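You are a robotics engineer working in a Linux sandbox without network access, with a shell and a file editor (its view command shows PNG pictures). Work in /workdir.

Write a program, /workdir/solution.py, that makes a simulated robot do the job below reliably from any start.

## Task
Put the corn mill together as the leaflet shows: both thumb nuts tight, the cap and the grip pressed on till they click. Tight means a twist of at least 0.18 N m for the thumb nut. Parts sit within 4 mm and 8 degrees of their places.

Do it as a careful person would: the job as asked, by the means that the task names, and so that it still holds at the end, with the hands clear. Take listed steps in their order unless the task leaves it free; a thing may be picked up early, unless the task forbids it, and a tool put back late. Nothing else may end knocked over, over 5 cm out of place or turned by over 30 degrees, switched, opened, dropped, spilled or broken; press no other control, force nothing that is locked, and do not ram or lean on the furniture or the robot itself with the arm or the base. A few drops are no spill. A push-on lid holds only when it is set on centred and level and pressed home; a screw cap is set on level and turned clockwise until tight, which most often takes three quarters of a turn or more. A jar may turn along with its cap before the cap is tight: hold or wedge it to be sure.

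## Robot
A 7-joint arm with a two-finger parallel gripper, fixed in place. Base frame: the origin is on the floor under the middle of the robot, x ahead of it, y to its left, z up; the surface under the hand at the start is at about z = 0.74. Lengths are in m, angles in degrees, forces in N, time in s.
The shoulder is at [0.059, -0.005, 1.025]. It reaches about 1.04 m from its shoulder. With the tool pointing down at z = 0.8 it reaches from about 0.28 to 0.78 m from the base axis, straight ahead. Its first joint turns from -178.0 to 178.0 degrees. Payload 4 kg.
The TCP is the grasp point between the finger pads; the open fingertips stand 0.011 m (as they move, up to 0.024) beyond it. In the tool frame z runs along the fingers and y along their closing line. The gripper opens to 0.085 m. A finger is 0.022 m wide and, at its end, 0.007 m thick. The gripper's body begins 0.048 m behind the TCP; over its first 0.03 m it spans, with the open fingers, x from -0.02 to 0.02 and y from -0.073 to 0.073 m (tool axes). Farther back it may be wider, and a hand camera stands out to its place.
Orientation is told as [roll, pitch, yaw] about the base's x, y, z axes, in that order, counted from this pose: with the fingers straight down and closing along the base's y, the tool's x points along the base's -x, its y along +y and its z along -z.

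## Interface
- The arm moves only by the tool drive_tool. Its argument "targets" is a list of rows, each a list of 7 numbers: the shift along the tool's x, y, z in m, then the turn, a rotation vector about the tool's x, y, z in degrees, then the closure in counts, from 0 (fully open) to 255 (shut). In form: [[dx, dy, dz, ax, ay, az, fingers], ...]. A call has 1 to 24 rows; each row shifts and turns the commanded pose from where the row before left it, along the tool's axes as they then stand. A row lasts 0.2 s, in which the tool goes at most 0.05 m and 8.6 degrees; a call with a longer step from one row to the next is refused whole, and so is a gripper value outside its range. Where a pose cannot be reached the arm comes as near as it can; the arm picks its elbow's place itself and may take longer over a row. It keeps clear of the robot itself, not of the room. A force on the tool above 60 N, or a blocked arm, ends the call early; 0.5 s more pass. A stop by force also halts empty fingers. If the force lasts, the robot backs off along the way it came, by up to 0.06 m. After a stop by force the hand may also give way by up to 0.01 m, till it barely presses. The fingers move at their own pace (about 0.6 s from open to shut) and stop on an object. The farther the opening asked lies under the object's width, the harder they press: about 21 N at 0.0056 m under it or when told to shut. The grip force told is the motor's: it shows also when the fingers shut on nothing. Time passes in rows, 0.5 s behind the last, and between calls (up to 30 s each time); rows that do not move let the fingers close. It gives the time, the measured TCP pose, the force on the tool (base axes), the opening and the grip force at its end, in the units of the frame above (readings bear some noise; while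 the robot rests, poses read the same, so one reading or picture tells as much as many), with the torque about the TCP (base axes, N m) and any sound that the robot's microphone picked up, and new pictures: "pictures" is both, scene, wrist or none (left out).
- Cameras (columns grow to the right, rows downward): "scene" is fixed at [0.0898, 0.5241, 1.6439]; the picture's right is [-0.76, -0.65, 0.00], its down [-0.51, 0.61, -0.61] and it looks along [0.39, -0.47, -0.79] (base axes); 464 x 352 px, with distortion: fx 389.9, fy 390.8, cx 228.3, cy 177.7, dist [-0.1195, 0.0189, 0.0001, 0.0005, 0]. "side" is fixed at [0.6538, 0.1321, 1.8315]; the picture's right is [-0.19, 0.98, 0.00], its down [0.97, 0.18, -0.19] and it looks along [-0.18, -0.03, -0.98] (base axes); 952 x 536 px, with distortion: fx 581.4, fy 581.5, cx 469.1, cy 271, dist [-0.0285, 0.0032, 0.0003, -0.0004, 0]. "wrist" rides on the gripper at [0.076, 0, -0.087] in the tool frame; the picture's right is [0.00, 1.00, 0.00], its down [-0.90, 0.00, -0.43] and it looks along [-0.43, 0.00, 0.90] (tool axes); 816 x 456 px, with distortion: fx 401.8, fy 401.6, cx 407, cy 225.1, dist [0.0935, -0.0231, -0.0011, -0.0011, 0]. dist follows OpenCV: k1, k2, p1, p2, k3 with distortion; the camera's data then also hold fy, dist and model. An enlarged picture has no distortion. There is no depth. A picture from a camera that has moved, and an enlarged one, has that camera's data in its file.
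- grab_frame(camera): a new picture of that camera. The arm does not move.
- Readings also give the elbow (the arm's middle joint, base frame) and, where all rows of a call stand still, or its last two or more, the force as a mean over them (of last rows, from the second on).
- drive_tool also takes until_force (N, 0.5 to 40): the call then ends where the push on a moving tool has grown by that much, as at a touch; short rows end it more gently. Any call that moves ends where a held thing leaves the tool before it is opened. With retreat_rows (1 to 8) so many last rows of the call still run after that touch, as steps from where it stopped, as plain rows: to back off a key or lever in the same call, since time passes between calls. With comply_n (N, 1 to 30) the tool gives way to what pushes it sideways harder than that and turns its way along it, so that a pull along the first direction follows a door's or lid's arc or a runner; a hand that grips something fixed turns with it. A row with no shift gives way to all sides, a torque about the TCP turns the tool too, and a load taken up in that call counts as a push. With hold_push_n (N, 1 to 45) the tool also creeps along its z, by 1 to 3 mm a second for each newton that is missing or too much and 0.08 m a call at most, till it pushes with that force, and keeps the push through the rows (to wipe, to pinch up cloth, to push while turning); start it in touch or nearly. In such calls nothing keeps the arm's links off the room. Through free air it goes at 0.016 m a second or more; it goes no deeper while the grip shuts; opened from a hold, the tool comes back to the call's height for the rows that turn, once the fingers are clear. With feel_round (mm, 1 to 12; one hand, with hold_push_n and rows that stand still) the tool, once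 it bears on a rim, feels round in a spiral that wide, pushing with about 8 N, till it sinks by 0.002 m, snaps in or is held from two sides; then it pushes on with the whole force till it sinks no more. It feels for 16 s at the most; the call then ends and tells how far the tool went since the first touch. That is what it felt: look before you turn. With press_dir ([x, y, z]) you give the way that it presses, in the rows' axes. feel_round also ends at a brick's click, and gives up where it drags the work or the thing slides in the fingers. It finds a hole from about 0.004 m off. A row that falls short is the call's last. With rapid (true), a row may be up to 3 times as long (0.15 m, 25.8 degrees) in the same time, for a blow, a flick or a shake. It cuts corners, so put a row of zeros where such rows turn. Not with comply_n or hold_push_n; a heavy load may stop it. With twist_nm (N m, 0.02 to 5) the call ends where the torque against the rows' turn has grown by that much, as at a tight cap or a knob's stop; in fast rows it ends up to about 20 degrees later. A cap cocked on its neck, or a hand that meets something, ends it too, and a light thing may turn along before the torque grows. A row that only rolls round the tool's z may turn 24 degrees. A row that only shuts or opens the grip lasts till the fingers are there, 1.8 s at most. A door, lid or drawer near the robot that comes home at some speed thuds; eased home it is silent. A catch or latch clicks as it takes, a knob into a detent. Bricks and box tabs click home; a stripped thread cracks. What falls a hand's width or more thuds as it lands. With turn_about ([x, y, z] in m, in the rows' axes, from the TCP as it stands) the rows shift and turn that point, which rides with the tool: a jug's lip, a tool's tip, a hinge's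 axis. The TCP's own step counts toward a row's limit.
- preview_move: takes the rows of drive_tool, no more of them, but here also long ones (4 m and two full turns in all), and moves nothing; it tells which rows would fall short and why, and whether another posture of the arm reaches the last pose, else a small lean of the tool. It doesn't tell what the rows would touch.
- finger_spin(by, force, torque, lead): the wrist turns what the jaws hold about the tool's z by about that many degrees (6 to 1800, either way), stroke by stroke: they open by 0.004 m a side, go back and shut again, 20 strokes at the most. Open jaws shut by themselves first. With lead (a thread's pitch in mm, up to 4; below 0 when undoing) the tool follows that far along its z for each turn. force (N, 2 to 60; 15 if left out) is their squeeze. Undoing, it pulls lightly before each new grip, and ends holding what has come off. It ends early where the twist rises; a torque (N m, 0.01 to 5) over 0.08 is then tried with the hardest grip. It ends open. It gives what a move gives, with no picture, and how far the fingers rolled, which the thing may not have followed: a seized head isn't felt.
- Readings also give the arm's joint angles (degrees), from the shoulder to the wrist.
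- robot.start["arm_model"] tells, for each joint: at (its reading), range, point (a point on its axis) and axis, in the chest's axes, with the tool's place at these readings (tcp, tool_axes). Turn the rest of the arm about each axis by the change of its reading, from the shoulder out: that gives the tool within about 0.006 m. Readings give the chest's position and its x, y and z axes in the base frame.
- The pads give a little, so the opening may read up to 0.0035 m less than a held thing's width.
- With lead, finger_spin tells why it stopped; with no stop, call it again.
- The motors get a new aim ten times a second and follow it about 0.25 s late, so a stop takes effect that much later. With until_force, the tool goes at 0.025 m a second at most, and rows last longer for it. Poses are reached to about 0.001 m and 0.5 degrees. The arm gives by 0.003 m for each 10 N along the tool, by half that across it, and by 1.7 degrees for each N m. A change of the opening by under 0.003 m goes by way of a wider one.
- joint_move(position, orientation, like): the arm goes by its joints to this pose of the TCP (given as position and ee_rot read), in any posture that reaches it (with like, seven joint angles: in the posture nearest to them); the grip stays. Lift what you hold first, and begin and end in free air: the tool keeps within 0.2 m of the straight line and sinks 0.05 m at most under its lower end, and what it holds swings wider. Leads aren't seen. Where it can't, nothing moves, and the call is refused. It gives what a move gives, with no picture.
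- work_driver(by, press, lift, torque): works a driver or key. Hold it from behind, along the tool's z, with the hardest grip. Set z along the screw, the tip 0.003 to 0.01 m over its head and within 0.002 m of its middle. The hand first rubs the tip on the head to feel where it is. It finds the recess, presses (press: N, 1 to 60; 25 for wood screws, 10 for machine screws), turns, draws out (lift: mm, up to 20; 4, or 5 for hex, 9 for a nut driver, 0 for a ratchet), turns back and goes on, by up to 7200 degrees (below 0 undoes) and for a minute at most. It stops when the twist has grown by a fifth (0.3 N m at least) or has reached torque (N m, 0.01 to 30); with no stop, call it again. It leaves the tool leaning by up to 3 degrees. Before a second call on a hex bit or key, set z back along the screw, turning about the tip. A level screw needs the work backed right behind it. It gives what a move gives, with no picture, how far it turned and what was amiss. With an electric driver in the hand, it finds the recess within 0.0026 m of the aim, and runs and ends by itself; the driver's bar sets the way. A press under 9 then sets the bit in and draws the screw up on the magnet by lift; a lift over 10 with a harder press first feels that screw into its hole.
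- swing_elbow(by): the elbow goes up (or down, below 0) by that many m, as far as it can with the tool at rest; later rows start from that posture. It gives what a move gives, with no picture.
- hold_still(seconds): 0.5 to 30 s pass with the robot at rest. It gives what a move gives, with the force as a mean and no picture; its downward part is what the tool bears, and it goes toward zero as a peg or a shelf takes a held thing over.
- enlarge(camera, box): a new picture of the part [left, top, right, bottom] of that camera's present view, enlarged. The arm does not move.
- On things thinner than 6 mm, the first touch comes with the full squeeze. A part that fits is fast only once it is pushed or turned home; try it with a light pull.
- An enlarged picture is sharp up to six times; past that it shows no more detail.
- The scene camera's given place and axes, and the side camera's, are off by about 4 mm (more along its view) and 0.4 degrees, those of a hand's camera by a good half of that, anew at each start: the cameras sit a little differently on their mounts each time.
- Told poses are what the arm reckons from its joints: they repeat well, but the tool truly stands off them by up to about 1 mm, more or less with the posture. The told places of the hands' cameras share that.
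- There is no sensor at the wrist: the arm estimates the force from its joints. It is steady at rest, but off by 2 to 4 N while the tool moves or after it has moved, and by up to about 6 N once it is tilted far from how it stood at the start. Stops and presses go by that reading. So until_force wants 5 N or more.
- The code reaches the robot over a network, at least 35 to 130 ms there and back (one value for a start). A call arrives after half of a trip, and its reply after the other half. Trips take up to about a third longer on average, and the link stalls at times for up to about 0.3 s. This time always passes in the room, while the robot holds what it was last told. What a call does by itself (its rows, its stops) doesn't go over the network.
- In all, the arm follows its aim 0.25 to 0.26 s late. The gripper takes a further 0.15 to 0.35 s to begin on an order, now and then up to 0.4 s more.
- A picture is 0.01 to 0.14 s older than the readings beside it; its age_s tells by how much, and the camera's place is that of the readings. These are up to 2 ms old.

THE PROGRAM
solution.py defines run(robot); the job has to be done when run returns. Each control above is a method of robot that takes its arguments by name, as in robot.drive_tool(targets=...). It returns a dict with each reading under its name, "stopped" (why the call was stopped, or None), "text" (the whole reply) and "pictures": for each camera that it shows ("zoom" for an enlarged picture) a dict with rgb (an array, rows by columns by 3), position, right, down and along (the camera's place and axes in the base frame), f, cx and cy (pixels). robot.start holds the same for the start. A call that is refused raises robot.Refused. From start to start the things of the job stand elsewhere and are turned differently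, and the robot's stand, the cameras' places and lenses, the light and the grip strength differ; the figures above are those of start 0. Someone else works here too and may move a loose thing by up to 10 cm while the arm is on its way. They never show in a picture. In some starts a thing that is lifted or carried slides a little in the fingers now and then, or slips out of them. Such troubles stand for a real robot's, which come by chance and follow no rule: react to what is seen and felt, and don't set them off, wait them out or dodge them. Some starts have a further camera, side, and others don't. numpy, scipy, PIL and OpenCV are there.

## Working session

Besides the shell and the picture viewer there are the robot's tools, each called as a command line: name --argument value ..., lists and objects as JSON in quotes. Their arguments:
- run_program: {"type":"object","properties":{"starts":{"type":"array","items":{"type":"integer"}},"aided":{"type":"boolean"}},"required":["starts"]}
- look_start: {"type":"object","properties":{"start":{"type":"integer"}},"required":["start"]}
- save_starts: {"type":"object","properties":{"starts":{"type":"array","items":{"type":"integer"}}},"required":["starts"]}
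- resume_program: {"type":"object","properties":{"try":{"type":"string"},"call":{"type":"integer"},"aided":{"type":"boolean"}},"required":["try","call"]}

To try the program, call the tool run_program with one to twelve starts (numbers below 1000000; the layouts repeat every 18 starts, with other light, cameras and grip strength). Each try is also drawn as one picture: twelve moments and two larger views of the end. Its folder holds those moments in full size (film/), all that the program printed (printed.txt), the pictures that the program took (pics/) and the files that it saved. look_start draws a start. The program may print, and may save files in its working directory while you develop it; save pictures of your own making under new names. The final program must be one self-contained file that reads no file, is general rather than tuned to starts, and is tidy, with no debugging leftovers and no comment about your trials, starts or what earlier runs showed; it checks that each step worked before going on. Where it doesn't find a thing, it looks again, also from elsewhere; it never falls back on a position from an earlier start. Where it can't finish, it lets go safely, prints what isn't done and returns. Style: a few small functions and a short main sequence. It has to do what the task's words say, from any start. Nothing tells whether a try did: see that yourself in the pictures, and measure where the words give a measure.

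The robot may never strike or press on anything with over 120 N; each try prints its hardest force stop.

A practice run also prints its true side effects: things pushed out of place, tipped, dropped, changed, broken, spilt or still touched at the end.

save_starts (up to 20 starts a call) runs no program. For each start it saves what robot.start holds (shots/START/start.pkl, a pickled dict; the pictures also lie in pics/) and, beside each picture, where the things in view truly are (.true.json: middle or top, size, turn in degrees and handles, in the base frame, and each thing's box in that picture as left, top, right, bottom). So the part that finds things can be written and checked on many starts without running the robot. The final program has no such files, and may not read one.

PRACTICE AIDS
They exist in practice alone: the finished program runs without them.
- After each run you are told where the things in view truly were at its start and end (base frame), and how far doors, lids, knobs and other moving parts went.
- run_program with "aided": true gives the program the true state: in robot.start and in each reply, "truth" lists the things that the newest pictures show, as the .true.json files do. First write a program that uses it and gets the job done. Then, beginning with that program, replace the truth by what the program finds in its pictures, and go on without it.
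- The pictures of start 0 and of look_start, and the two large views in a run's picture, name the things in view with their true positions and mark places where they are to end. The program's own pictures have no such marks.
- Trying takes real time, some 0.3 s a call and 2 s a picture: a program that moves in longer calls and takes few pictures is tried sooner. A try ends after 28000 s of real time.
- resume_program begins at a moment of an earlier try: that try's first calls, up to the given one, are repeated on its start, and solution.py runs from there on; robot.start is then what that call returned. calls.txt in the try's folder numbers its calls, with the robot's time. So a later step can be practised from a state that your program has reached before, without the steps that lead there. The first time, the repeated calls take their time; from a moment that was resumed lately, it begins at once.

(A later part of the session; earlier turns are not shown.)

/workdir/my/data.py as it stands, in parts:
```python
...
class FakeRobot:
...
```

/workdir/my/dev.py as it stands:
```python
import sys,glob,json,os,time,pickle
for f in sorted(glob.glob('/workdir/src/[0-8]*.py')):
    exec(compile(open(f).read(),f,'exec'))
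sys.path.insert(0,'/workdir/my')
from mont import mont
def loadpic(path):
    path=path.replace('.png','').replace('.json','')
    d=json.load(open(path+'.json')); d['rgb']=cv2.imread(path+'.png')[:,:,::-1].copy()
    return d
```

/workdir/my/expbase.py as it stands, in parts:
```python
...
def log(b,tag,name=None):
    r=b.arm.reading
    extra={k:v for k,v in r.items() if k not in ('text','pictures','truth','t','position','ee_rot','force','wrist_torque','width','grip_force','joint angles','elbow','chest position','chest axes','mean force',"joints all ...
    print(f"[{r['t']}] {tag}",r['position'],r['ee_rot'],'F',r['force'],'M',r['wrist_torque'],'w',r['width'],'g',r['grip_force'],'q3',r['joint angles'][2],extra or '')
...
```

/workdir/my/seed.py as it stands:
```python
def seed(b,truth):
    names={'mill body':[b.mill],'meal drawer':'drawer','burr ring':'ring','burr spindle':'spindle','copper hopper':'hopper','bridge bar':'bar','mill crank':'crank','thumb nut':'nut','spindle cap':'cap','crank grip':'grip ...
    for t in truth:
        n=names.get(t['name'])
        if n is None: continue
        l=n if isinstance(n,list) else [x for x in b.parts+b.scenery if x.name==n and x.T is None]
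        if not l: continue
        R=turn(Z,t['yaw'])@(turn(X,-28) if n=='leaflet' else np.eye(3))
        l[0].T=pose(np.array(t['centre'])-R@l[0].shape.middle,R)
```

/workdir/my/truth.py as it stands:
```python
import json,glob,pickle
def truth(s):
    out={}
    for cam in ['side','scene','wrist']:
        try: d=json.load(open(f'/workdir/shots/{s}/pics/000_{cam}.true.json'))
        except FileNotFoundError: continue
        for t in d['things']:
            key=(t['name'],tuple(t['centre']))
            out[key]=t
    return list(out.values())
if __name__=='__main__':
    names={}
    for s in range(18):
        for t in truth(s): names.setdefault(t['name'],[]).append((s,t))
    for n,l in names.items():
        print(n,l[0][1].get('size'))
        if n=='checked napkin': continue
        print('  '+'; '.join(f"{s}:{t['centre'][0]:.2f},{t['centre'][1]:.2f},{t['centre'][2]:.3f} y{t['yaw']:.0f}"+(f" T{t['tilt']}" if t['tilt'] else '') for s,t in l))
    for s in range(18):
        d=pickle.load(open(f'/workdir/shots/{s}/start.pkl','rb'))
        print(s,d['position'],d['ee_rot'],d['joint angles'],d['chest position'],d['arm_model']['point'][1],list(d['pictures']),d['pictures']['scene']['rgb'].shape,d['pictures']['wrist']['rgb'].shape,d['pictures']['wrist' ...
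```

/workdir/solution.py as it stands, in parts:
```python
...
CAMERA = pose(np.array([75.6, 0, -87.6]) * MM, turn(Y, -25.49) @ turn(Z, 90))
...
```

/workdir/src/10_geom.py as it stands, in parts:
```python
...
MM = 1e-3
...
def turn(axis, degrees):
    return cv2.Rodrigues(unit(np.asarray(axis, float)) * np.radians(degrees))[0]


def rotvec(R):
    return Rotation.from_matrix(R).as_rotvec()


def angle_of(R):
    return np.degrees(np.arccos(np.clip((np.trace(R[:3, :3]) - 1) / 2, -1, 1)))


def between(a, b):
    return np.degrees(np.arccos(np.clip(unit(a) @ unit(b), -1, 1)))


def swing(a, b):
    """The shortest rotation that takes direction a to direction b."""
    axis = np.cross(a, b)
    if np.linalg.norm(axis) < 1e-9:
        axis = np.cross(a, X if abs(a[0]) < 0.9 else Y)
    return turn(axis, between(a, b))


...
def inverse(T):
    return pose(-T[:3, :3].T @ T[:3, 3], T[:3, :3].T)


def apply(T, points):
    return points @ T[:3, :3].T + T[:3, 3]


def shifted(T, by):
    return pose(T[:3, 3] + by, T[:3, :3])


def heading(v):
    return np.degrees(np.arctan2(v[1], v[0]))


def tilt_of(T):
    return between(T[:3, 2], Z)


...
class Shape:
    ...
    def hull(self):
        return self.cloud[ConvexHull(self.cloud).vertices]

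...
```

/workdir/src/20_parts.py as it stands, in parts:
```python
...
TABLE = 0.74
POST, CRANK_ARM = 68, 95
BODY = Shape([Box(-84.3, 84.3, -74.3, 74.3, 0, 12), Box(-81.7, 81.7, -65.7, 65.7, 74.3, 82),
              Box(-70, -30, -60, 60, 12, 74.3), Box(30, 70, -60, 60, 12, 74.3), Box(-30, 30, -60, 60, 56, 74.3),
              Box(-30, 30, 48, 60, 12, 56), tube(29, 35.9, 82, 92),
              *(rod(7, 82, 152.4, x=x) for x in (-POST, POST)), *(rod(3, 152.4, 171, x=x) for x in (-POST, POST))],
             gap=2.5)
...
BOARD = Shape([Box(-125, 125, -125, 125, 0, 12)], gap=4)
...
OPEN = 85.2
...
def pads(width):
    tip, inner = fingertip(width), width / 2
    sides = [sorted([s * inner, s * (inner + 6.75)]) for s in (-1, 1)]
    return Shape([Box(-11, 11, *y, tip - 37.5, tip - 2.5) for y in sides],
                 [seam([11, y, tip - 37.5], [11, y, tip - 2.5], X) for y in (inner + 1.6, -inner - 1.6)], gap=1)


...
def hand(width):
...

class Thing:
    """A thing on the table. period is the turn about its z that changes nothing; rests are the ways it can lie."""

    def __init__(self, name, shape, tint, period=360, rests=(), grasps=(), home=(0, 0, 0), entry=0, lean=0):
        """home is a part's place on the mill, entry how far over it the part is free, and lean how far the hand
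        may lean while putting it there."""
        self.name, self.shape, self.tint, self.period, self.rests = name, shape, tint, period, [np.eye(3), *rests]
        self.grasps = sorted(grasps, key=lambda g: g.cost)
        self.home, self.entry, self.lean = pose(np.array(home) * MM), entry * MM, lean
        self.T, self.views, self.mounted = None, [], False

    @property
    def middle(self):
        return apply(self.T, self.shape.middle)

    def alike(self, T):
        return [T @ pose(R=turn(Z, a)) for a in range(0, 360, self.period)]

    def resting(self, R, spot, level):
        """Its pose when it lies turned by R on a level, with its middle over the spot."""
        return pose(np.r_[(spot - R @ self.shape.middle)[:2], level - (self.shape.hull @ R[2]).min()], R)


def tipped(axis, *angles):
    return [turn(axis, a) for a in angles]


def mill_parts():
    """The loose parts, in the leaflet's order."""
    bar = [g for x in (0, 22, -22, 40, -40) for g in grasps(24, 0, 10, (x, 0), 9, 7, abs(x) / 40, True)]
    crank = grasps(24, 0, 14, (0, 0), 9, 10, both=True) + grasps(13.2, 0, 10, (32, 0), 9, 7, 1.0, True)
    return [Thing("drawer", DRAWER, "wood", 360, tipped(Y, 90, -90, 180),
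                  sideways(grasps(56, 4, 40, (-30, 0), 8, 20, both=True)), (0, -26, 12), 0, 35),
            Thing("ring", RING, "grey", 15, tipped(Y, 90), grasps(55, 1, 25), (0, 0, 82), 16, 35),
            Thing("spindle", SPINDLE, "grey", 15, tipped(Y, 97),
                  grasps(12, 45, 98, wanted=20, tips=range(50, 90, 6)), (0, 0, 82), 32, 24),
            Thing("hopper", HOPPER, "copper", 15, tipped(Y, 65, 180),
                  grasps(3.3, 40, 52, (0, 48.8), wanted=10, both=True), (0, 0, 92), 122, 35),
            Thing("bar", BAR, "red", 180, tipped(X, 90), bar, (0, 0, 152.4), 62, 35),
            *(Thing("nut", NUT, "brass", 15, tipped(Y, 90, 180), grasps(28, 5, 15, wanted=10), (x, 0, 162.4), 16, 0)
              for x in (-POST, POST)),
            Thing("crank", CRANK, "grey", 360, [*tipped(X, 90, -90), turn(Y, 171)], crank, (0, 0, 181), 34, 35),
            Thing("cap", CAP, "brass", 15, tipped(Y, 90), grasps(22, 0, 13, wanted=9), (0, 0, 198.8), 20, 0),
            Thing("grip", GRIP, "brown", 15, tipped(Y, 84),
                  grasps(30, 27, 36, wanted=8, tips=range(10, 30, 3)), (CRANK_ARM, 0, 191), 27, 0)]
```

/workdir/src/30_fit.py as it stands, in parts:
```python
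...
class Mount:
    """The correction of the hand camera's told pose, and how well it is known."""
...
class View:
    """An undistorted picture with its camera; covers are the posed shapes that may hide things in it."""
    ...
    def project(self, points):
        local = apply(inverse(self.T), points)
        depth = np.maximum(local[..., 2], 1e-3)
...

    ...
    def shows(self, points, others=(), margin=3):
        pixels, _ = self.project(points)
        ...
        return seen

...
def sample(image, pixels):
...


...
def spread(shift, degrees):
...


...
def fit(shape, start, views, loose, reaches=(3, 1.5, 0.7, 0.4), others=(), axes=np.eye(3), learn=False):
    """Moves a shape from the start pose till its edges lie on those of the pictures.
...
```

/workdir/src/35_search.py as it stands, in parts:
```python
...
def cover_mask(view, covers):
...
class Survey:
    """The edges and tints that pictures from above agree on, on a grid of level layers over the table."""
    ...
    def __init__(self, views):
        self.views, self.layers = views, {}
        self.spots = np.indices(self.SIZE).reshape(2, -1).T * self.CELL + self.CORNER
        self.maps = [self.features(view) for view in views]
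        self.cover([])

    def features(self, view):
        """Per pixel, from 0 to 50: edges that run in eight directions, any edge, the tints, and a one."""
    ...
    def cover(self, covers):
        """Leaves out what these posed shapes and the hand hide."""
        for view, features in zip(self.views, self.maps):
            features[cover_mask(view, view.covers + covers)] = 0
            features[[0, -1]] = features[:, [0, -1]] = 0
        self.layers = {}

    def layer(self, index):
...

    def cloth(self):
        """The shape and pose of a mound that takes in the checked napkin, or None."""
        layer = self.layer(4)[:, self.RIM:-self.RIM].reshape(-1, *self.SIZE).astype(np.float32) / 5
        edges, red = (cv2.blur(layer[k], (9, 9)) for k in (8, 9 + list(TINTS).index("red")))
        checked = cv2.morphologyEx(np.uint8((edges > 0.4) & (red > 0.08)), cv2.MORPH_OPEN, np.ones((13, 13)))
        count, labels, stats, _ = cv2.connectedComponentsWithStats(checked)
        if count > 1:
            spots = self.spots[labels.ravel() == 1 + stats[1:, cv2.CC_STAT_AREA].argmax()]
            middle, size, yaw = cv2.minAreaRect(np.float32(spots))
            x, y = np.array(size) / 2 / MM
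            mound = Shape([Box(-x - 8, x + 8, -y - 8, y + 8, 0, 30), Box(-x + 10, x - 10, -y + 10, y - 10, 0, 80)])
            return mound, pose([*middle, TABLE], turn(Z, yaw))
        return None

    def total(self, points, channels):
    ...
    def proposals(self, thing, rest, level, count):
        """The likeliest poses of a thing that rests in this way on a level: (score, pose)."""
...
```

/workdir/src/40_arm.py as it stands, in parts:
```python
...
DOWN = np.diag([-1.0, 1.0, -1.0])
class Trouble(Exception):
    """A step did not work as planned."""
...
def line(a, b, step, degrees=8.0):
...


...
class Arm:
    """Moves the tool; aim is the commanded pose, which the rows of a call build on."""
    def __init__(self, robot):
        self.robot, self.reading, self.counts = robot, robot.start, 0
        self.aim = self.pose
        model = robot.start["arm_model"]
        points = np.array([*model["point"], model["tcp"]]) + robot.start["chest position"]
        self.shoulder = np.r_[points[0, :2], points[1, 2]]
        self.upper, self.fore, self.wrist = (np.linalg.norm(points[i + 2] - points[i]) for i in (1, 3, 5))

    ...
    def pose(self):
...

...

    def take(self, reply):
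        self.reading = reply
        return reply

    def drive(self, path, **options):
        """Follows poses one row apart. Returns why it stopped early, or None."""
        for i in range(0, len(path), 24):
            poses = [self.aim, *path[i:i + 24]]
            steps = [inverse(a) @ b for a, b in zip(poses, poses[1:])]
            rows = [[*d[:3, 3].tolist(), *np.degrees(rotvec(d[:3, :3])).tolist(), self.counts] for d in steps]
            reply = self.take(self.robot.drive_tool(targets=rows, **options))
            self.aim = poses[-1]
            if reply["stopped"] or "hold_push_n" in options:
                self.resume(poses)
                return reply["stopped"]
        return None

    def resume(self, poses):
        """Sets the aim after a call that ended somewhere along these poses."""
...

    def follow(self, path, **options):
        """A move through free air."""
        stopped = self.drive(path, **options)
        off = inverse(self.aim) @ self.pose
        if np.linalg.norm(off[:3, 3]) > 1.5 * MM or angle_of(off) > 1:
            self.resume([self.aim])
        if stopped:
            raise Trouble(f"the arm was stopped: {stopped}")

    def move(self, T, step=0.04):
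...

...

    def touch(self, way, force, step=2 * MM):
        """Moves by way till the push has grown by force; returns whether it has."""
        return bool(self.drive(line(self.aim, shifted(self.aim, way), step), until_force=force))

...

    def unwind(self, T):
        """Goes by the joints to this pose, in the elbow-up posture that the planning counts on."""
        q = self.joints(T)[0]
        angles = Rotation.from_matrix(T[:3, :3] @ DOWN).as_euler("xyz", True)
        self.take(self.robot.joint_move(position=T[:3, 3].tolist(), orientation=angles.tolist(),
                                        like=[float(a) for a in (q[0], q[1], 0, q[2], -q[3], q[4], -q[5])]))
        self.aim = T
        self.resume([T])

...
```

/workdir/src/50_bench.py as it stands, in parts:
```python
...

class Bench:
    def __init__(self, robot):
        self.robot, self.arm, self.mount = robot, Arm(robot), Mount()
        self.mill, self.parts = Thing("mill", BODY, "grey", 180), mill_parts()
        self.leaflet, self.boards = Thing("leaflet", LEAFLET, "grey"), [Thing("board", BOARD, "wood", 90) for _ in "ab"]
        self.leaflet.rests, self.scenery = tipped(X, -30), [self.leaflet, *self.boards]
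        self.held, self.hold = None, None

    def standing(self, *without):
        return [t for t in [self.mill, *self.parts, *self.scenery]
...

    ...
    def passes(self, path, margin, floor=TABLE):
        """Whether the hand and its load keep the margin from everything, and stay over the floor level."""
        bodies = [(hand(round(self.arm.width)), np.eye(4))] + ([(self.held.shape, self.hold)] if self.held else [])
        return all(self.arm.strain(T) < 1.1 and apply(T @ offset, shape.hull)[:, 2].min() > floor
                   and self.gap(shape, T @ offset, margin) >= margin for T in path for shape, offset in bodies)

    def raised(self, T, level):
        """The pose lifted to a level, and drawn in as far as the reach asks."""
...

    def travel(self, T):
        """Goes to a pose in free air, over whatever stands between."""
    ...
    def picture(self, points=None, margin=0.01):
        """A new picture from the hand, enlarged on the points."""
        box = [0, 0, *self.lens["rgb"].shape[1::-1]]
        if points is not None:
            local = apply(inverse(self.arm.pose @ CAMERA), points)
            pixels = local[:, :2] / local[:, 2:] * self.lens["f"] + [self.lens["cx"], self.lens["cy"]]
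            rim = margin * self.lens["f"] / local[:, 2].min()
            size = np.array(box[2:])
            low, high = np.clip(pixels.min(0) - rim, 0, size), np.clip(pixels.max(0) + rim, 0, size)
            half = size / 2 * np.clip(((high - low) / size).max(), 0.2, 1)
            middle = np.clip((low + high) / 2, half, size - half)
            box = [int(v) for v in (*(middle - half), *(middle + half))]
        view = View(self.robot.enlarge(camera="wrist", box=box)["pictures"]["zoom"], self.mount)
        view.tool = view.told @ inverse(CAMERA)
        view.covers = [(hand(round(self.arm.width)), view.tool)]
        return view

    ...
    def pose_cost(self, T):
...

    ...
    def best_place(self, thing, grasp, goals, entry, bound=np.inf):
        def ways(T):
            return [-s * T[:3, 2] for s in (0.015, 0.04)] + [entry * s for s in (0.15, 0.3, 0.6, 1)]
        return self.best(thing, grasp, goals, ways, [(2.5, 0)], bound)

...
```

```bash
cd /workdir && cat > my/t10.py <<'E'
exec(open('/workdir/my/data.py').read())
for s in range(18):
    b=Bench(FakeRobot(s)); v=View(b.robot.start['pictures']['wrist'],b.mount)
    d=inverse(b.arm.pose)@v.told@inverse(CAMERA); print(s,(d[:3,3]/MM).round(2),np.degrees(rotvec(d[:3,:3])).round(2),b.robot.start['pictures']['wrist']['rgb'].shape,round(v.f), b.arm.shoulder.round(3))
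E
python3 my/t10.py; cat runs/010_start18/pics/004_zoom.json; echo; grep -c . runs/007_start12/printed.txt; grep -v '^\[' runs/007_start12/printed.txt | cut -c1-200 | head -70
```

```text
0 [ 0.51  0.41 -0.2 ] [ 0.06  0.   -0.01] (456, 816, 3) 402 [ 0.06  -0.     1.025]
1 [ 0.54  0.29 -0.16] [0.01 0.03 0.02] (456, 816, 3) 402 [0.06  0.    1.025]
2 [-0.55  0.37 -0.35] [ 0.02 -0.03 -0.08] (456, 816, 3) 402 [ 0.06  -0.     1.025]
3 [0.61 0.58 0.11] [0.04 0.01 0.04] (456, 816, 3) 402 [0.06  0.    1.025]
4 [-0.2  -0.69 -0.11] [ 0.06 -0.   -0.05] (456, 816, 3) 402 [0.06  0.    1.025]
5 [-0.62 -0.76 -0.01] [ 0.03 -0.08 -0.07] (456, 816, 3) 402 [ 0.06  -0.     1.025]
6 [-0.54  0.19  0.04] [ 0.01  0.11 -0.08] (456, 816, 3) 402 [0.06  0.    1.025]
7 [0.08 0.5  0.27] [0.03 0.06 0.08] (456, 816, 3) 402 [ 0.06  -0.     1.025]
8 [-0.24  0.75 -0.24] [-0.02  0.04 -0.02] (456, 816, 3) 402 [ 0.06  -0.     1.025]
9 [0.49 0.46 0.1 ] [-0.04 -0.07  0.02] (456, 816, 3) 402 [0.06  0.    1.025]
10 [-0.52 -0.06  0.17] [-0.07  0.05 -0.03] (456, 816, 3) 402 [0.06  0.    1.025]
11 [0.46 0.43 0.16] [-0.01  0.04  0.01] (456, 816, 3) 402 [0.06  0.    1.025]
12 [-0.21  0.79 -0.  ] [ 0.01 -0.   -0.01] (456, 816, 3) 402 [0.06  0.    1.025]
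13 [-0.22 -0.37 -0.03] [ 0.07  0.06 -0.08] (456, 816, 3) 402 [0.06  0.    1.025]
14 [-0.09 -0.82 -0.28] [-0.01  0.04 -0.05] (456, 816, 3) 402 [0.06  0.    1.025]
15 [0.41 0.02 0.31] [0.06 0.01 0.07] (456, 816, 3) 402 [0.06  0.    1.025]
16 [-0.01  0.93 -0.31] [-0.07 -0.1  -0.02] (456, 816, 3) 402 [ 0.06  -0.     1.025]
17 [0.38 0.89 0.19] [-0.05 -0.01  0.01] (456, 816, 3) 402 [0.06  0.    1.025]
{"position": [0.4612, 0.2814, 1.2996], "right": [0.5741, -0.8188, 0.0001], "down": [-0.8125, -0.5697, -0.1239], "along": [0.1015, 0.071, -0.9923], "f": 409.2, "cx": 406.0, "cy": 223.1, "age_s": 0.046}
140
/workdir/runs/007_start12 True
pads 0.7303691055776098 [-0.39045123  0.99281936  2.29969836]
mill [0.54813623 0.10323366 0.73960215] -144.54955316911497 0.7204331008093672 [-0.59204624  1.17362693  2.25902964] [ 0.18091275  0.15767449 -0.01669355]
drawer seen [-0.13778796  0.154561   -0.25371046] 0.644031758839515 lean 0
  in hand [-0.07 -0.08  0.96] [-0.   0.1  0.6] 0.59
  mill now [0. 0. 0.] yaw -0.0 tilt 0.0 0.0
  after [ -0.99 -66.27  13.34] yaw 0.0 tilt 1.5 0.73
   truth [('mill body', [0.548, 0.101, 0.825], -145.0, 0), ('meal drawer', [0.51, 0.157, 0.774], -145.0, 0)]
   truth [('mill body', [0.548, 0.101, 0.825], -145.0, 0), ('meal drawer', [0.534, 0.122, 0.774], -145.0, 0)]
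ring seen [ 0.31657681  1.65337271 -0.27159535] 0.7940182259768124 lean 0
  in hand [-0.85  0.03 -0.77] [ 0.1 -0.5  0.3] 0.84
  mill now [0.39 0.1  0.2 ] yaw -0.0 tilt 0.0 0.83
   off [-0.22331744  0.70986757 12.81365161]
   off [-0.52331744  0.50986757  1.01365161]
  after [-0.18 -0.4  82.82] yaw -0.2 tilt 0.4 0.88
   truth [('mill body', [0.548, 0.101, 0.825], -145.0, 0), ('burr ring', [0.548, 0.102, 0.835], -40.0, 0)]
real 76.22003769874573
spindle seen [0.21733005 0.08271806 0.05325003] 0.38904492466881063 lean 0
  in hand [ 1.18 -0.04 -1.72] [-0.4 -0.8 -0.6] 0.6
  mill now [0.46 0.66 0.12] yaw 0.0 tilt 0.0 0.65
   off [2.08415656e-02 7.69399326e-02 2.90308238e+01]
   off [ 0.72084157 -0.42306007  2.73082384]
  after [ 0.73  0.89 84.19] yaw -104.8 tilt 0.4 0.45
   truth [('mill body', [0.548, 0.101, 0.825], -145.0, 0), ('burr spindle', [0.549, 0.102, 0.885], -146.0, 0), ('spindle cap', [0.522, -0.325, 0.749], 118.0, 0)]
real 102.83111691474915
hopper seen [ 0.06215744  1.1224125  -0.47725791] 0.8965198642229043 lean 24
  in hand [ 0.4   0.19 -2.1 ] [-1.2 -0.6  0.4] 0.81
  mill now [-0.18 -1.03 -0.14] yaw -0.1 tilt 0.0 0.61
   off [-0.39123705 -0.29505988 20.16802748]
   off [ 0.41050575 -0.45184709  0.74514652]
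  after [-0.13  0.21 91.8 ] yaw -120.3 tilt 0.1 0.88
   truth [('mill body', [0.548, 0.101, 0.825], -145.0, 0), ('copper hopper', [0.548, 0.102, 0.858], 81.0, 0), ('hopper board', [0.615, 0.379, 0.746], -91.0, 0)]
real 140.64286541938782
bar seen [ 0.63870756  1.91311875 -0.03341533] 0.9216900965039232 lean 0
  in hand [-0.58  0.04  0.66] [ 0.3 -0.1  0. ] 0.88
  mill now [-0.47 -0.15 -0.04] yaw -0.1 tilt 0.0 0.7
   off [-0.26165112  0.07727546 21.89300082]
   off [-0.06165112 -0.12272454  0.49300082]
  after [ -1.34  -0.33 153.61] yaw 0.2 tilt 0.4 0.89
   truth [('mill body', [0.548, 0.101, 0.825], -145.0, 0), ('bridge bar', [0.548, 0.102, 0.897], -144.0, 0)]
real 186.25838828086853
mill [0.54834041 0.10378822 0.7395585 ] -144.4596069177009 0.8378098650345545 [-0.59204624  1.17362693  2.25902964] [ 0.18091275  0.15767449 -0.01669355]
nut seen [ 0.53463434  1.80514093 -0.10227177] 0.7052278201032861 lean 0
  in hand [-1.14  0.03  0.91] [-0.4  0.6 -0. ] 0.69
  mill now [0.83 0.69 0.03] yaw -0.0 tilt 0.0 0.8
   off [-0.42698437  0.01783638  9.88903839]
   off [-0.62698437 -0.28216362  6.28903839]
   truth [('mill body', [0.548, 0.101, 0.825], -145.0, 0), ('thumb nut', [0.604, 0.141, 0.918], -144.0, 1), ('thumb nut', [0.475, -0.053, 0.747], -121.0, 0)]
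t: 262.9
position: [0.6034, 0.141, 0.9369]
ee_rot: [0.7, 0.9, 5.0]
force: [0.8, 1.3, 0.4]
mean force: [0.92, 1.18, 0.19]
wrist_torque: [-0.28, 0.17, 0.26]
width: 0.0424
grip_force: 0.0
joint angles: [35.0, 43.9, 42.4, 70.6, -29.4, 77.0, -168.9]
elbow: [0.305, 0.1629, 1.3248]
chest position: [-0.0002, 0.0, 1.0249]
chest axes: [[1.0, 0.0, 0.0], [0.0, 1.0, 0.0], [0.0, 0.0, 1.0]]
fingers rolled: 930.0
strokes: 6
   truth [('mill body', [0.548, 0.101, 0.825], -145.0, 0), ('thumb nut', [0.603, 0.141, 0.913], 20.0, 0), ('thumb nut', [0.475, -0.053, 0.747], -121.0, 0)]
t: 335.2
position: [0.6038, 0.141, 0.9351]
ee_rot: [1.1, 0.8, 4.5]
force: [0.7, 1.0, -0.7]
mean force: [0.63, 1.02, -0.56]
wrist_torque: [-0.38, 0.04, 0.03]
width: 0.0413
```

```bash
cd /workdir
python3 - <<'E'
p='src/40_arm.py'; s=open(p).read()
s=s.replace('''        self.robot, self.reading, self.counts = robot, robot.start, 0
''','''        self.robot, self.reading, self.opening, self.heard = robot, robot.start, OPEN, ""
''')
s=s.replace('''    @property
    def force(self):
        return np.array(self.reading.get("mean force", self.reading["force"]))

''','')
s=s.replace('''    def take(self, reply):
        self.reading = reply
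        return reply
''','''    def call(self, control, **arguments):
        """Calls one of the robot's controls and keeps its readings. Returns why it was stopped, or None."""
        try:
            self.reading = getattr(self.robot, control)(**arguments)
        except self.robot.Refused as refusal:
            raise Trouble(f"{control} was refused: {refusal}") from refusal
        self.heard += str(self.reading.get("heard") or "")
        return self.reading["stopped"]
''')
s=s.replace('''        for i in range(0, len(path), 24):''','''        counts = int(np.clip(round(3 * (OPEN - self.opening)), 0, 255))
        for i in range(0, len(path), 24):''')
s=s.replace('''.tolist(), self.counts] for d in steps]
            reply = self.take(self.robot.drive_tool(targets=rows, **options))
            self.aim = poses[-1]
            if reply["stopped"] or "hold_push_n" in options:
                self.resume(poses)
                return reply["stopped"]
''','''.tolist(), counts] for d in steps]
            stopped = self.call("drive_tool", targets=rows, **options)
            self.aim = poses[-1]
            if stopped:
                self.resume(poses)
                if "as much as was asked" not in stopped:
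                    raise Trouble(f"the arm was stopped: {stopped}")
                return True
''')
s=s.replace('''Returns why it stopped early, or None."""
        counts''','''Returns whether a touch ended that early."""
        counts''').replace('''                return True
        return None''','''                return True
        return False''')
s=s.replace('''        stopped = self.drive(path, **options)
        off''','''        self.drive(path, **options)
        off''').replace('''            self.resume([self.aim])
        if stopped:
            raise Trouble(f"the arm was stopped: {stopped}")
''','''            self.resume([self.aim])
''')
a=s.index('    def touch('); b=s.index('    def unwind(')
s=s[:a]+'''    def feel(self, T, force=6, step=2 * MM):
        """Moves to T, unless a push of this force stops it twice in one place. Returns whether that happened."""
        for _ in range(6):
            before = self.pose[:3, 3]
            if not self.drive(line(self.aim, T, step, 2), until_force=force):
                return False
            if np.linalg.norm(self.pose[:3, 3] - before) < 1.2 * MM:
                break
        return True

    def fingers(self, opening):
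        self.opening = opening
        self.drive([self.aim])

'''+s[b:]
s=s.replace('''        self.take(self.robot.joint_move(position=T[:3, 3].tolist(), orientation=angles.tolist(),
                                        like=[float(a) for a in (q[0], q[1], 0, q[2], -q[3], q[4], -q[5])]))
''','''        self.call("joint_move", position=T[:3, 3].tolist(), orientation=angles.tolist(),
                  like=[float(a) for a in (q[0], q[1], 0, q[2], -q[3], q[4], -q[5])])
''')
open(p,'w').write(s)

p='src/20_parts.py'; s=open(p).read()
s=s.replace("        self.T, self.views, self.mounted = None, [], False\n","        self.T, self.score, self.mounted, self.misses = None, None, False, []\n")
s=s.replace('''class Thing:
    """A thing on the table. period is the turn about its z that changes nothing; rests are the ways it can lie."""

    def __init__(self, name, shape, tint, period=360, rests=(), grasps=(), home=(0, 0, 0), entry=0, lean=0):
        """home is a part's place on the mill, entry how far over it the part is free, and lean how far the hand
        may lean while putting it there."""
''','''class Thing:
    """A thing on the table: T is its pose if known, and score how well it matched in a close look."""

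    def __init__(self, name, shape, tint, period=360, rests=(), grasps=(), home=(0, 0, 0), entry=(0,), lean=0):
        """period is the turn about its z that changes nothing, and rests are the other ways it can lie. home is
        a part's place on the mill, entry the heights over it at which the part meets a close fit, and lean how
        far the hand may lean while putting it there."""
''')
s=s.replace("pose(np.array(home) * MM), entry * MM, lean","pose(np.array(home) * MM), np.array(entry) * MM, lean")
s=s.replace("(0, -26, 12), 0, 35)","(0, -26, 12), (0,), 35)").replace("(0, 0, 82), 16, 35)","(0, 0, 82), (10,), 35)").replace("(0, 0, 82), 32, 24)","(0, 0, 82), (25.5,), 24)")
s=s.replace("(0, 0, 92), 122, 35)","(0, 0, 92), (116, 16), 35)").replace("(0, 0, 152.4), 62, 35)","(0, 0, 152.4), (55.5, 19), 35)").replace("(x, 0, 162.4), 16, 0)","(x, 0, 162.4), (9,), 0)")
s=s.replace("(0, 0, 181), 34, 35)","(0, 0, 181), (27,), 35)").replace("(0, 0, 198.8), 20, 0)","(0, 0, 198.8), (9,), 0)").replace("(CRANK_ARM, 0, 191), 27, 0)","(CRANK_ARM, 0, 191), (20,), 0)")
open(p,'w').write(s)

p='src/50_bench.py'; s=open(p).read()
s=s.replace('''        self.robot, self.arm, self.mount = robot, Arm(robot), Mount()
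''','''        self.robot, self.arm, self.mount, self.lens = robot, Arm(robot), Mount(), robot.start["pictures"]["wrist"]
''')
s=s.replace('''        self.leaflet.rests, self.scenery = tipped(X, -30), [self.leaflet, *self.boards]
        self.held, self.hold = None, None
''','''        self.leaflet.rests, self.napkin = tipped(X, -30), Thing("napkin", None, "red")
        self.scenery, self.footing = [self.leaflet, self.napkin, *self.boards], []
        self.held, self.hold, self.grasp = None, None, None

    def loose(self):
        return [part for part in self.parts if not part.mounted]

    def shift_mill(self, T):
        for part in self.parts:
            if part.mounted:
                part.T = T @ inverse(self.mill.T) @ part.T
        self.mill.T = T
''')
s=s.replace('''        bodies = [(hand(round(self.arm.width)), np.eye(4))] + ([(self.held.shape, self.hold)] if self.held else [])
''','''        widths = {round(self.arm.width)} | (set() if self.held else {round(self.arm.opening)})
        bodies = [(hand(w), np.eye(4)) for w in widths] + ([(self.held.shape, self.hold)] if self.held else [])
''')
s=s.replace('''        view.tool = view.told @ inverse(CAMERA)
''','''        view.tool = pose(self.arm.pose[:3, 3], view.told[:3, :3] @ CAMERA[:3, :3].T)
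        view.told = view.tool @ CAMERA
''')
s=s.replace('''            return [-s * T[:3, 2] for s in (0.015, 0.04)] + [entry * s for s in (0.15, 0.3, 0.6, 1)]
''','''            return [-s * T[:3, 2] for s in (0.015, 0.04)] + [(entry + HOVER * Z) * s for s in (0.15, 0.3, 0.6, 1)]
''')
s=s.replace('''class Bench:
''','''HOVER = 0.02


class Bench:
''')
open(p,'w').write(s)
E
cat > src/55_look.py <<'E'
# ---------------------------------------------------------------- finding things

FLAT = spread([4, 4, 0.2], [0.05, 0.05, 3])
FREE = spread([4, 4, 3], [7, 7, 4])

# Rounds of pictures from above: azimuths, and the camera's distance from the shoulder and its height.
ROUNDS = [((35, 15, -5, -25, -45, -65), 0.49, 1.30), ((-75, -55, -35, -15, 5, 25, 45), 0.36, 1.27),
          ((40, 12, -16, -44, -72), 0.62, 1.20)]


def level_under(bench, points):
    level = np.full(len(points), TABLE)
    for board in bench.boards:
        if board.T is not None:
            over = (np.abs(apply(inverse(board.T), points)[:, :2]) < BOARD.high[:2] - MM).all(1)
            level[over] = TABLE + BOARD.high[2]
    return level


def levels_near(bench, spot, reach=0.012):
    return np.unique(level_under(bench, spot + reach * np.array([turn(Z, a) @ X for a in range(0, 360, 30)])))


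def leanings(bench, thing, T):
    """The poses in which a thing near T may lean on the edge of a board."""
    found, middle = [], apply(T, thing.shape.middle)
    for side in (side for board in bench.boards if board.T is not None for side in board.alike(board.T)):
        out, along, _ = (apply(inverse(side) @ T, thing.shape.hull) - BOARD.high * X).T
        if out.min() < 8 * MM and out.max() > -4 * MM and np.abs(along).min() < BOARD.high[1]:
            for angle in (6, 15, 24) if thing.shape.radius > 0.04 else (15, 30, 45):
                leaned = pose(middle, turn(side[:3, 1], angle)) @ shifted(T, -middle)
                points = apply(leaned, thing.shape.cloud)
                found.append(shifted(leaned, Z * (level_under(bench, points) - points[:, 2]).max()))
    return found


def refit(bench, thing, T, views):
    """Fits a thing near T to the three nearest of the views that show it: (pose, score)."""
    views = [v for v in views if v.shows(apply(T, thing.shape.hull[::5])).mean() > 0.4]
    views.sort(key=lambda v: np.linalg.norm(v.T[:3, 3] - T[:3, 3]))
    return fit(thing.shape, T, views[:3], FLAT, (4, 2, 1), bench.others(thing, *bench.boards)) if views else (T, 0)


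def likeliest(bench, survey, thing):
    """The pose that the survey suggests for a thing, or None."""
    loose, found = thing in bench.parts, []
    taken = [(b.middle, 0.2) for b in bench.boards if b.T is not None and thing in bench.boards]
    for rest, level in itertools.product(range(len(thing.rests)), (0, BOARD.high[2]) if loose else (0,)):
        for score, T in survey.proposals(thing, rest, TABLE + level, 10):
            middle = apply(T, thing.shape.middle)
            if loose:
                score -= 0.1 * (rest > 0) + 2 * max(np.linalg.norm(middle - bench.mill.middle) - 0.5, 0)
                score -= 0.15 * (np.abs(levels_near(bench, middle) - TABLE - level).min() > MM)
            if all(np.linalg.norm(spot - middle) > room for spot, room in taken + thing.misses):
                found.append((score, T))
    found.sort(key=lambda c: -c[0])
    best = (0.8 if loose else 1.0, None)
    for score, T in (c for c in found[:7] if c[0] > found[0][0] - 0.3):
        T, matched = refit(bench, thing, T, survey.views)
        best = max(best, (score + matched, T), key=lambda c: c[0])
    return best[1]


def locate(bench, views):
    """Gives a rough pose to each thing that has none; what is known hides its place from the rest."""
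    survey, hiding = Survey(views), []
    order = sorted(bench.parts, key=lambda p: (p.T is None, p.name == "spindle", -p.shape.radius))
    for thing in [bench.leaflet, bench.mill, bench.napkin, *bench.boards, *order]:
        if thing.T is None:
            survey.cover(hiding)
            hiding = []
            if thing is bench.napkin:
                thing.shape, thing.T = survey.napkin()
            else:
                thing.T = likeliest(bench, survey, thing)
        if thing is bench.mill and thing.T is None:
            return
        if thing.T is not None and thing not in bench.boards:
            hiding.append((thing.shape, thing.T))


def guesses(bench, thing, T, middle):
    """The poses in which a thing may lie that was seen from afar, turned about as in T, with its middle there."""
    if thing.shape.radius < 0.04:
        turns = [turn(Z, a) @ R for R in thing.rests for a in range(0, 360, 360 if abs(R[2, 2]) > 0.99 else 30)]
    else:
        turns = [T[:3, :3], turn(Z, 180) @ T[:3, :3]][:1 + (thing.period == 360)]
    flat = [thing.resting(R, middle, level) for level in levels_near(bench, middle) for R in turns]
    return flat + [T for start in flat[:1 + (thing.period == 360)] for T in leanings(bench, thing, start)]


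def best_fit(bench, thing, starts, views):
    """The best of the fits from these poses: (pose, score). Things that float or sink into a board score less."""
    others = bench.others(thing, *bench.boards)

    def judged(start, reaches):
        T, matched = fit(thing.shape, start, views, FREE, reaches, others)
        gap = bench.gap(thing.shape, T, 0.02, [t for t in bench.standing() if t not in bench.boards])
        return T, matched - 40 * max(abs(gap) - 2 * MM, 0)

    rough = sorted((judged(T, (4, 2.5, 1.2)) for T in starts), key=lambda c: -c[1])
    T, score = max((judged(T, (2, 1, 0.6, 0.4)) for T, _ in rough[:3]), key=lambda c: c[1])
    up = T[:3, :3] @ min((R[2] for R in thing.rests), key=lambda up: between(T[:3, :3] @ up, Z))
    if between(up, Z) < 4:
        middle, bottom = apply(T, thing.shape.middle), apply(T, thing.shape.hull)[:, 2].min()
        level = min(levels_near(bench, middle), key=lambda z: abs(z - bottom))
        flat, matched = fit(thing.shape, thing.resting(swing(up, Z) @ T[:3, :3], middle, level), views, FLAT,
                            (1.5, 0.7, 0.4), others)
        if matched > score - 0.04:
            return flat, matched
    return T, score


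def look_at(bench, points, distance, wish, margin=0.025):
    """A picture of the points from that distance; wish gives the cost of the camera's orientation."""
    arm, middle, choices = bench.arm, (points.min(0) + points.max(0)) / 2, []
    for slant, azimuth in [(0, 0), *itertools.product((22, 42), range(0, 360, 30))]:
        for roll in range(0, 360, 30):
            R = turn(Z, azimuth) @ turn(Y, slant) @ turn(Z, roll) @ DOWN
            T = pose(middle - distance * R[:, 2], R) @ inverse(CAMERA)
            choices.append((bench.pose_cost(T) + angle_of(inverse(arm.aim) @ T) / 120 + wish(R), T))
    for cost, T in sorted(choices, key=lambda c: c[0]):
        if cost < np.inf and bench.passes([T], 0.03, TABLE + 0.145):
            bench.travel(T)
            return bench.picture(points, margin)
    raise Trouble("no place to look from")


def two_looks(bench, points, distance=0.33):
    first = look_at(bench, points, distance, lambda R: abs(between(R[:, 2], -Z) - 22) / 50)
    return [first, look_at(bench, points, distance, lambda R: max(0, 40 - between(R[:, 2], first.T[:3, 2])) / 10)]


def inspect(bench, part):
    """Looks closely at a roughly found part; it may turn out to be its like, or nothing."""
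    rough, middle, views = part.T, part.middle, two_looks(bench, apply(part.T, part.shape.hull))
    kinds = {p.shape: p for p in [*bench.loose(), part] if p is part or p.tint == part.tint == "brass" and not p.score}
    part.T = None
    (T, score), found = max(((best_fit(bench, p, guesses(bench, p, rough, middle), views), p) for p in kinds.values()),
                            key=lambda c: c[0][1])
    note(bench, f"inspect {part.name}: {found.name} {score:.2f} at {T[:3, 3].round(3)} tilt {tilt_of(T):.0f}")
    if score < (0.38 if found.name in ("spindle", "drawer") else 0.5):
        part.misses.append((middle, 0.02))
    else:
        part.T, found.T, found.score = found.T, T, score
        bench.footing.append(T[:3, 3])


def openness(bench, T, views):
    """Above zero if the drawer's opening shows where it would with the mill at T, below zero if a wall does."""
    contrasts = []
    for view in views:
        reds = []
        for xs in ((-20, -10, 0, 10, 20), (-55, -45, -38, 38, 45, 55)):
            points = apply(T, np.array([(x, -60.5, z) for x in xs for z in range(18, 44, 4)]) * MM)
            seen = view.shows(points, [(BODY, T), *bench.others(bench.mill)])
            if seen.mean() > 0.4 and between(view.T[:3, 3] - points[0], -T[:3, 1]) < 78:
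                reds.append(np.median(sample(view.rgb, view.project(points[seen])[0])[:, 0]) + 8.0)
        if len(reds) == 2:
            contrasts.append(np.log(reds[1] / reds[0]) - 0.3)
    return np.median(contrasts) if contrasts else 0


def inspect_mill(bench):
    """Finds the mill's exact pose and its front from three sides, and corrects the camera's mount on the way."""
    mill, views = bench.mill, []
    for way in ((0, -1, -1), (0, 0, -1), (0, 1, -1)):
        def wish(R):
            return between(R[:, 2], mill.T[:3, :3] @ way) / 15 + sum(
                max(0, 80 - between(R[:, 0], v.T[:3, 0])) / 40 for v in views)
        views.append(look_at(bench, apply(mill.T, BODY.hull), 0.36, wish, 0.015))
    T, score = fit(BODY, mill.T, views, FLAT, (5, 3, 1.5, 0.7, 0.4), bench.others(mill), learn=True)
    fronts = [(openness(bench, side, views), side) for side in mill.alike(T)]
    note(bench, f"mill {score:.2f} at {T[:3, 3].round(4)} {heading(T[:3, 0]):.1f} {[round(f[0], 2) for f in fronts]}")
    if score < 0.4 or not (bench.parts[0].mounted or abs(fronts[0][0] - fronts[1][0]) > 0.1):
        raise Trouble("the mill does not show clearly")
    bench.shift_mill(T if bench.parts[0].mounted else max(fronts, key=lambda f: f[0])[1])
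    mill.score = score


def overhead(bench, azimuth, distance, height):
    """The tool pose for a picture of the table from above."""
    R = turn(Z, azimuth) @ turn(Y, -7) @ turn(Z, 90) @ DOWN
    return pose(bench.arm.shoulder * [1, 1, 0] + turn(Z, azimuth) @ [distance, 0, height], R) @ inverse(CAMERA)


def forget_moved(bench, views):
    """Drops the poses of the things that the views do not show in their places."""
    for thing in bench.standing(bench.leaflet, bench.napkin, *(p for p in bench.parts if p.mounted)):
        T, matched = refit(bench, thing, thing.T, views)
        if matched < 0.3 or np.linalg.norm(T[:3, 3] - thing.T[:3, 3]) > 5 * MM:
            note(bench, f"forgetting {thing.name} {matched:.2f}")
            thing.T = thing.score = None


def search(bench, wanted):
    """Looks over the table, round after round, till the mill and the wanted parts are found."""
    views, before = [], bench.mill.T
    for part in bench.parts:
        part.misses = []
    for azimuths, distance, height in ROUNDS:
        for azimuth in azimuths:
            bench.travel(overhead(bench, azimuth, distance, height))
            views.append(bench.picture())
        if len(views) == len(azimuths):
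            forget_moved(bench, views)
        for _ in range(2):
            locate(bench, views)
            if bench.mill.T is None:
                break
            if not bench.mill.score:
                if before is not None:
                    now, bench.mill.T = bench.mill.T, before
                    bench.shift_mill(min(bench.mill.alike(now), key=lambda T: angle_of(inverse(before) @ T)))
                inspect_mill(bench)
            while rough := [p for p in bench.loose() if p.T is not None and not p.score]:
                inspect(bench, min(rough, key=lambda p: np.linalg.norm(p.middle - bench.arm.aim[:3, 3])))
            if all(part.score for part in wanted):
                return
    missing = [t.name for t in (bench.mill, *wanted) if not t.score]
    if not bench.mill.score or not wanted[0].score:
        raise Trouble(f"not found: {', '.join(missing)}")


def calibrate(bench):
    """Lifts the hand over the table, and corrects the camera's mount by how it sees the finger pads."""
    arm = bench.arm
    arm.opening = OPEN
    arm.move(bench.raised(arm.aim, 1.12))
    arm.unwind(overhead(bench, ROUNDS[0][0][0], *ROUNDS[0][1:]))
    view = bench.picture()
    view.covers = []
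    fit(pads(arm.width), view.tool, [view], spread(0.01, 0.01), (4, 3, 2, 1, 0.5, 0.4), learn=True)


E
python3 - <<'E'
p='/workdir/src/35_search.py'; s=open(p).read()
s=s.replace('''    def cloth(self):
        """The shape and pose of a mound that takes in the checked napkin, or None."""''','''    def napkin(self):
        """The shape and pose of a mound that takes in the checked napkin, or two Nones."""''').replace('''            return mound, pose([*middle, TABLE], turn(Z, yaw))
        return None
''','''            return mound, pose([*middle, TABLE], turn(Z, yaw))
        return None, None
''')
s=s.replace('''        self.cover([])

''','''        for view, features in zip(views, self.maps):
            features[cover_mask(view, view.covers)] = features[[0, -1]] = features[:, [0, -1]] = 0

''').replace('''        """Leaves out what these posed shapes and the hand hide."""
        for view, features in zip(self.views, self.maps):
            features[cover_mask(view, view.covers + covers)] = 0
            features[[0, -1]] = features[:, [0, -1]] = 0
        self.layers = {}
''','''        """From now on leaves out what these posed shapes hide."""
        if covers:
            self.layers = {}
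            for view, features in zip(self.views, self.maps):
                features[cover_mask(view, covers)] = 0
''')
open(p,'w').write(s)
E
python3 -c "
exec(open('/workdir/my/dev.py').read())
print((turn(Z,-90)@np.diag([1.,-1,-1])).round(2),(turn(Z,90)@DOWN).round(2))"
```

```text
[[ 0. -1.  0.]
 [-1. -0.  0.]
 [ 0.  0. -1.]] [[-0. -1.  0.]
 [-1.  0.  0.]
 [ 0.  0. -1.]]
```

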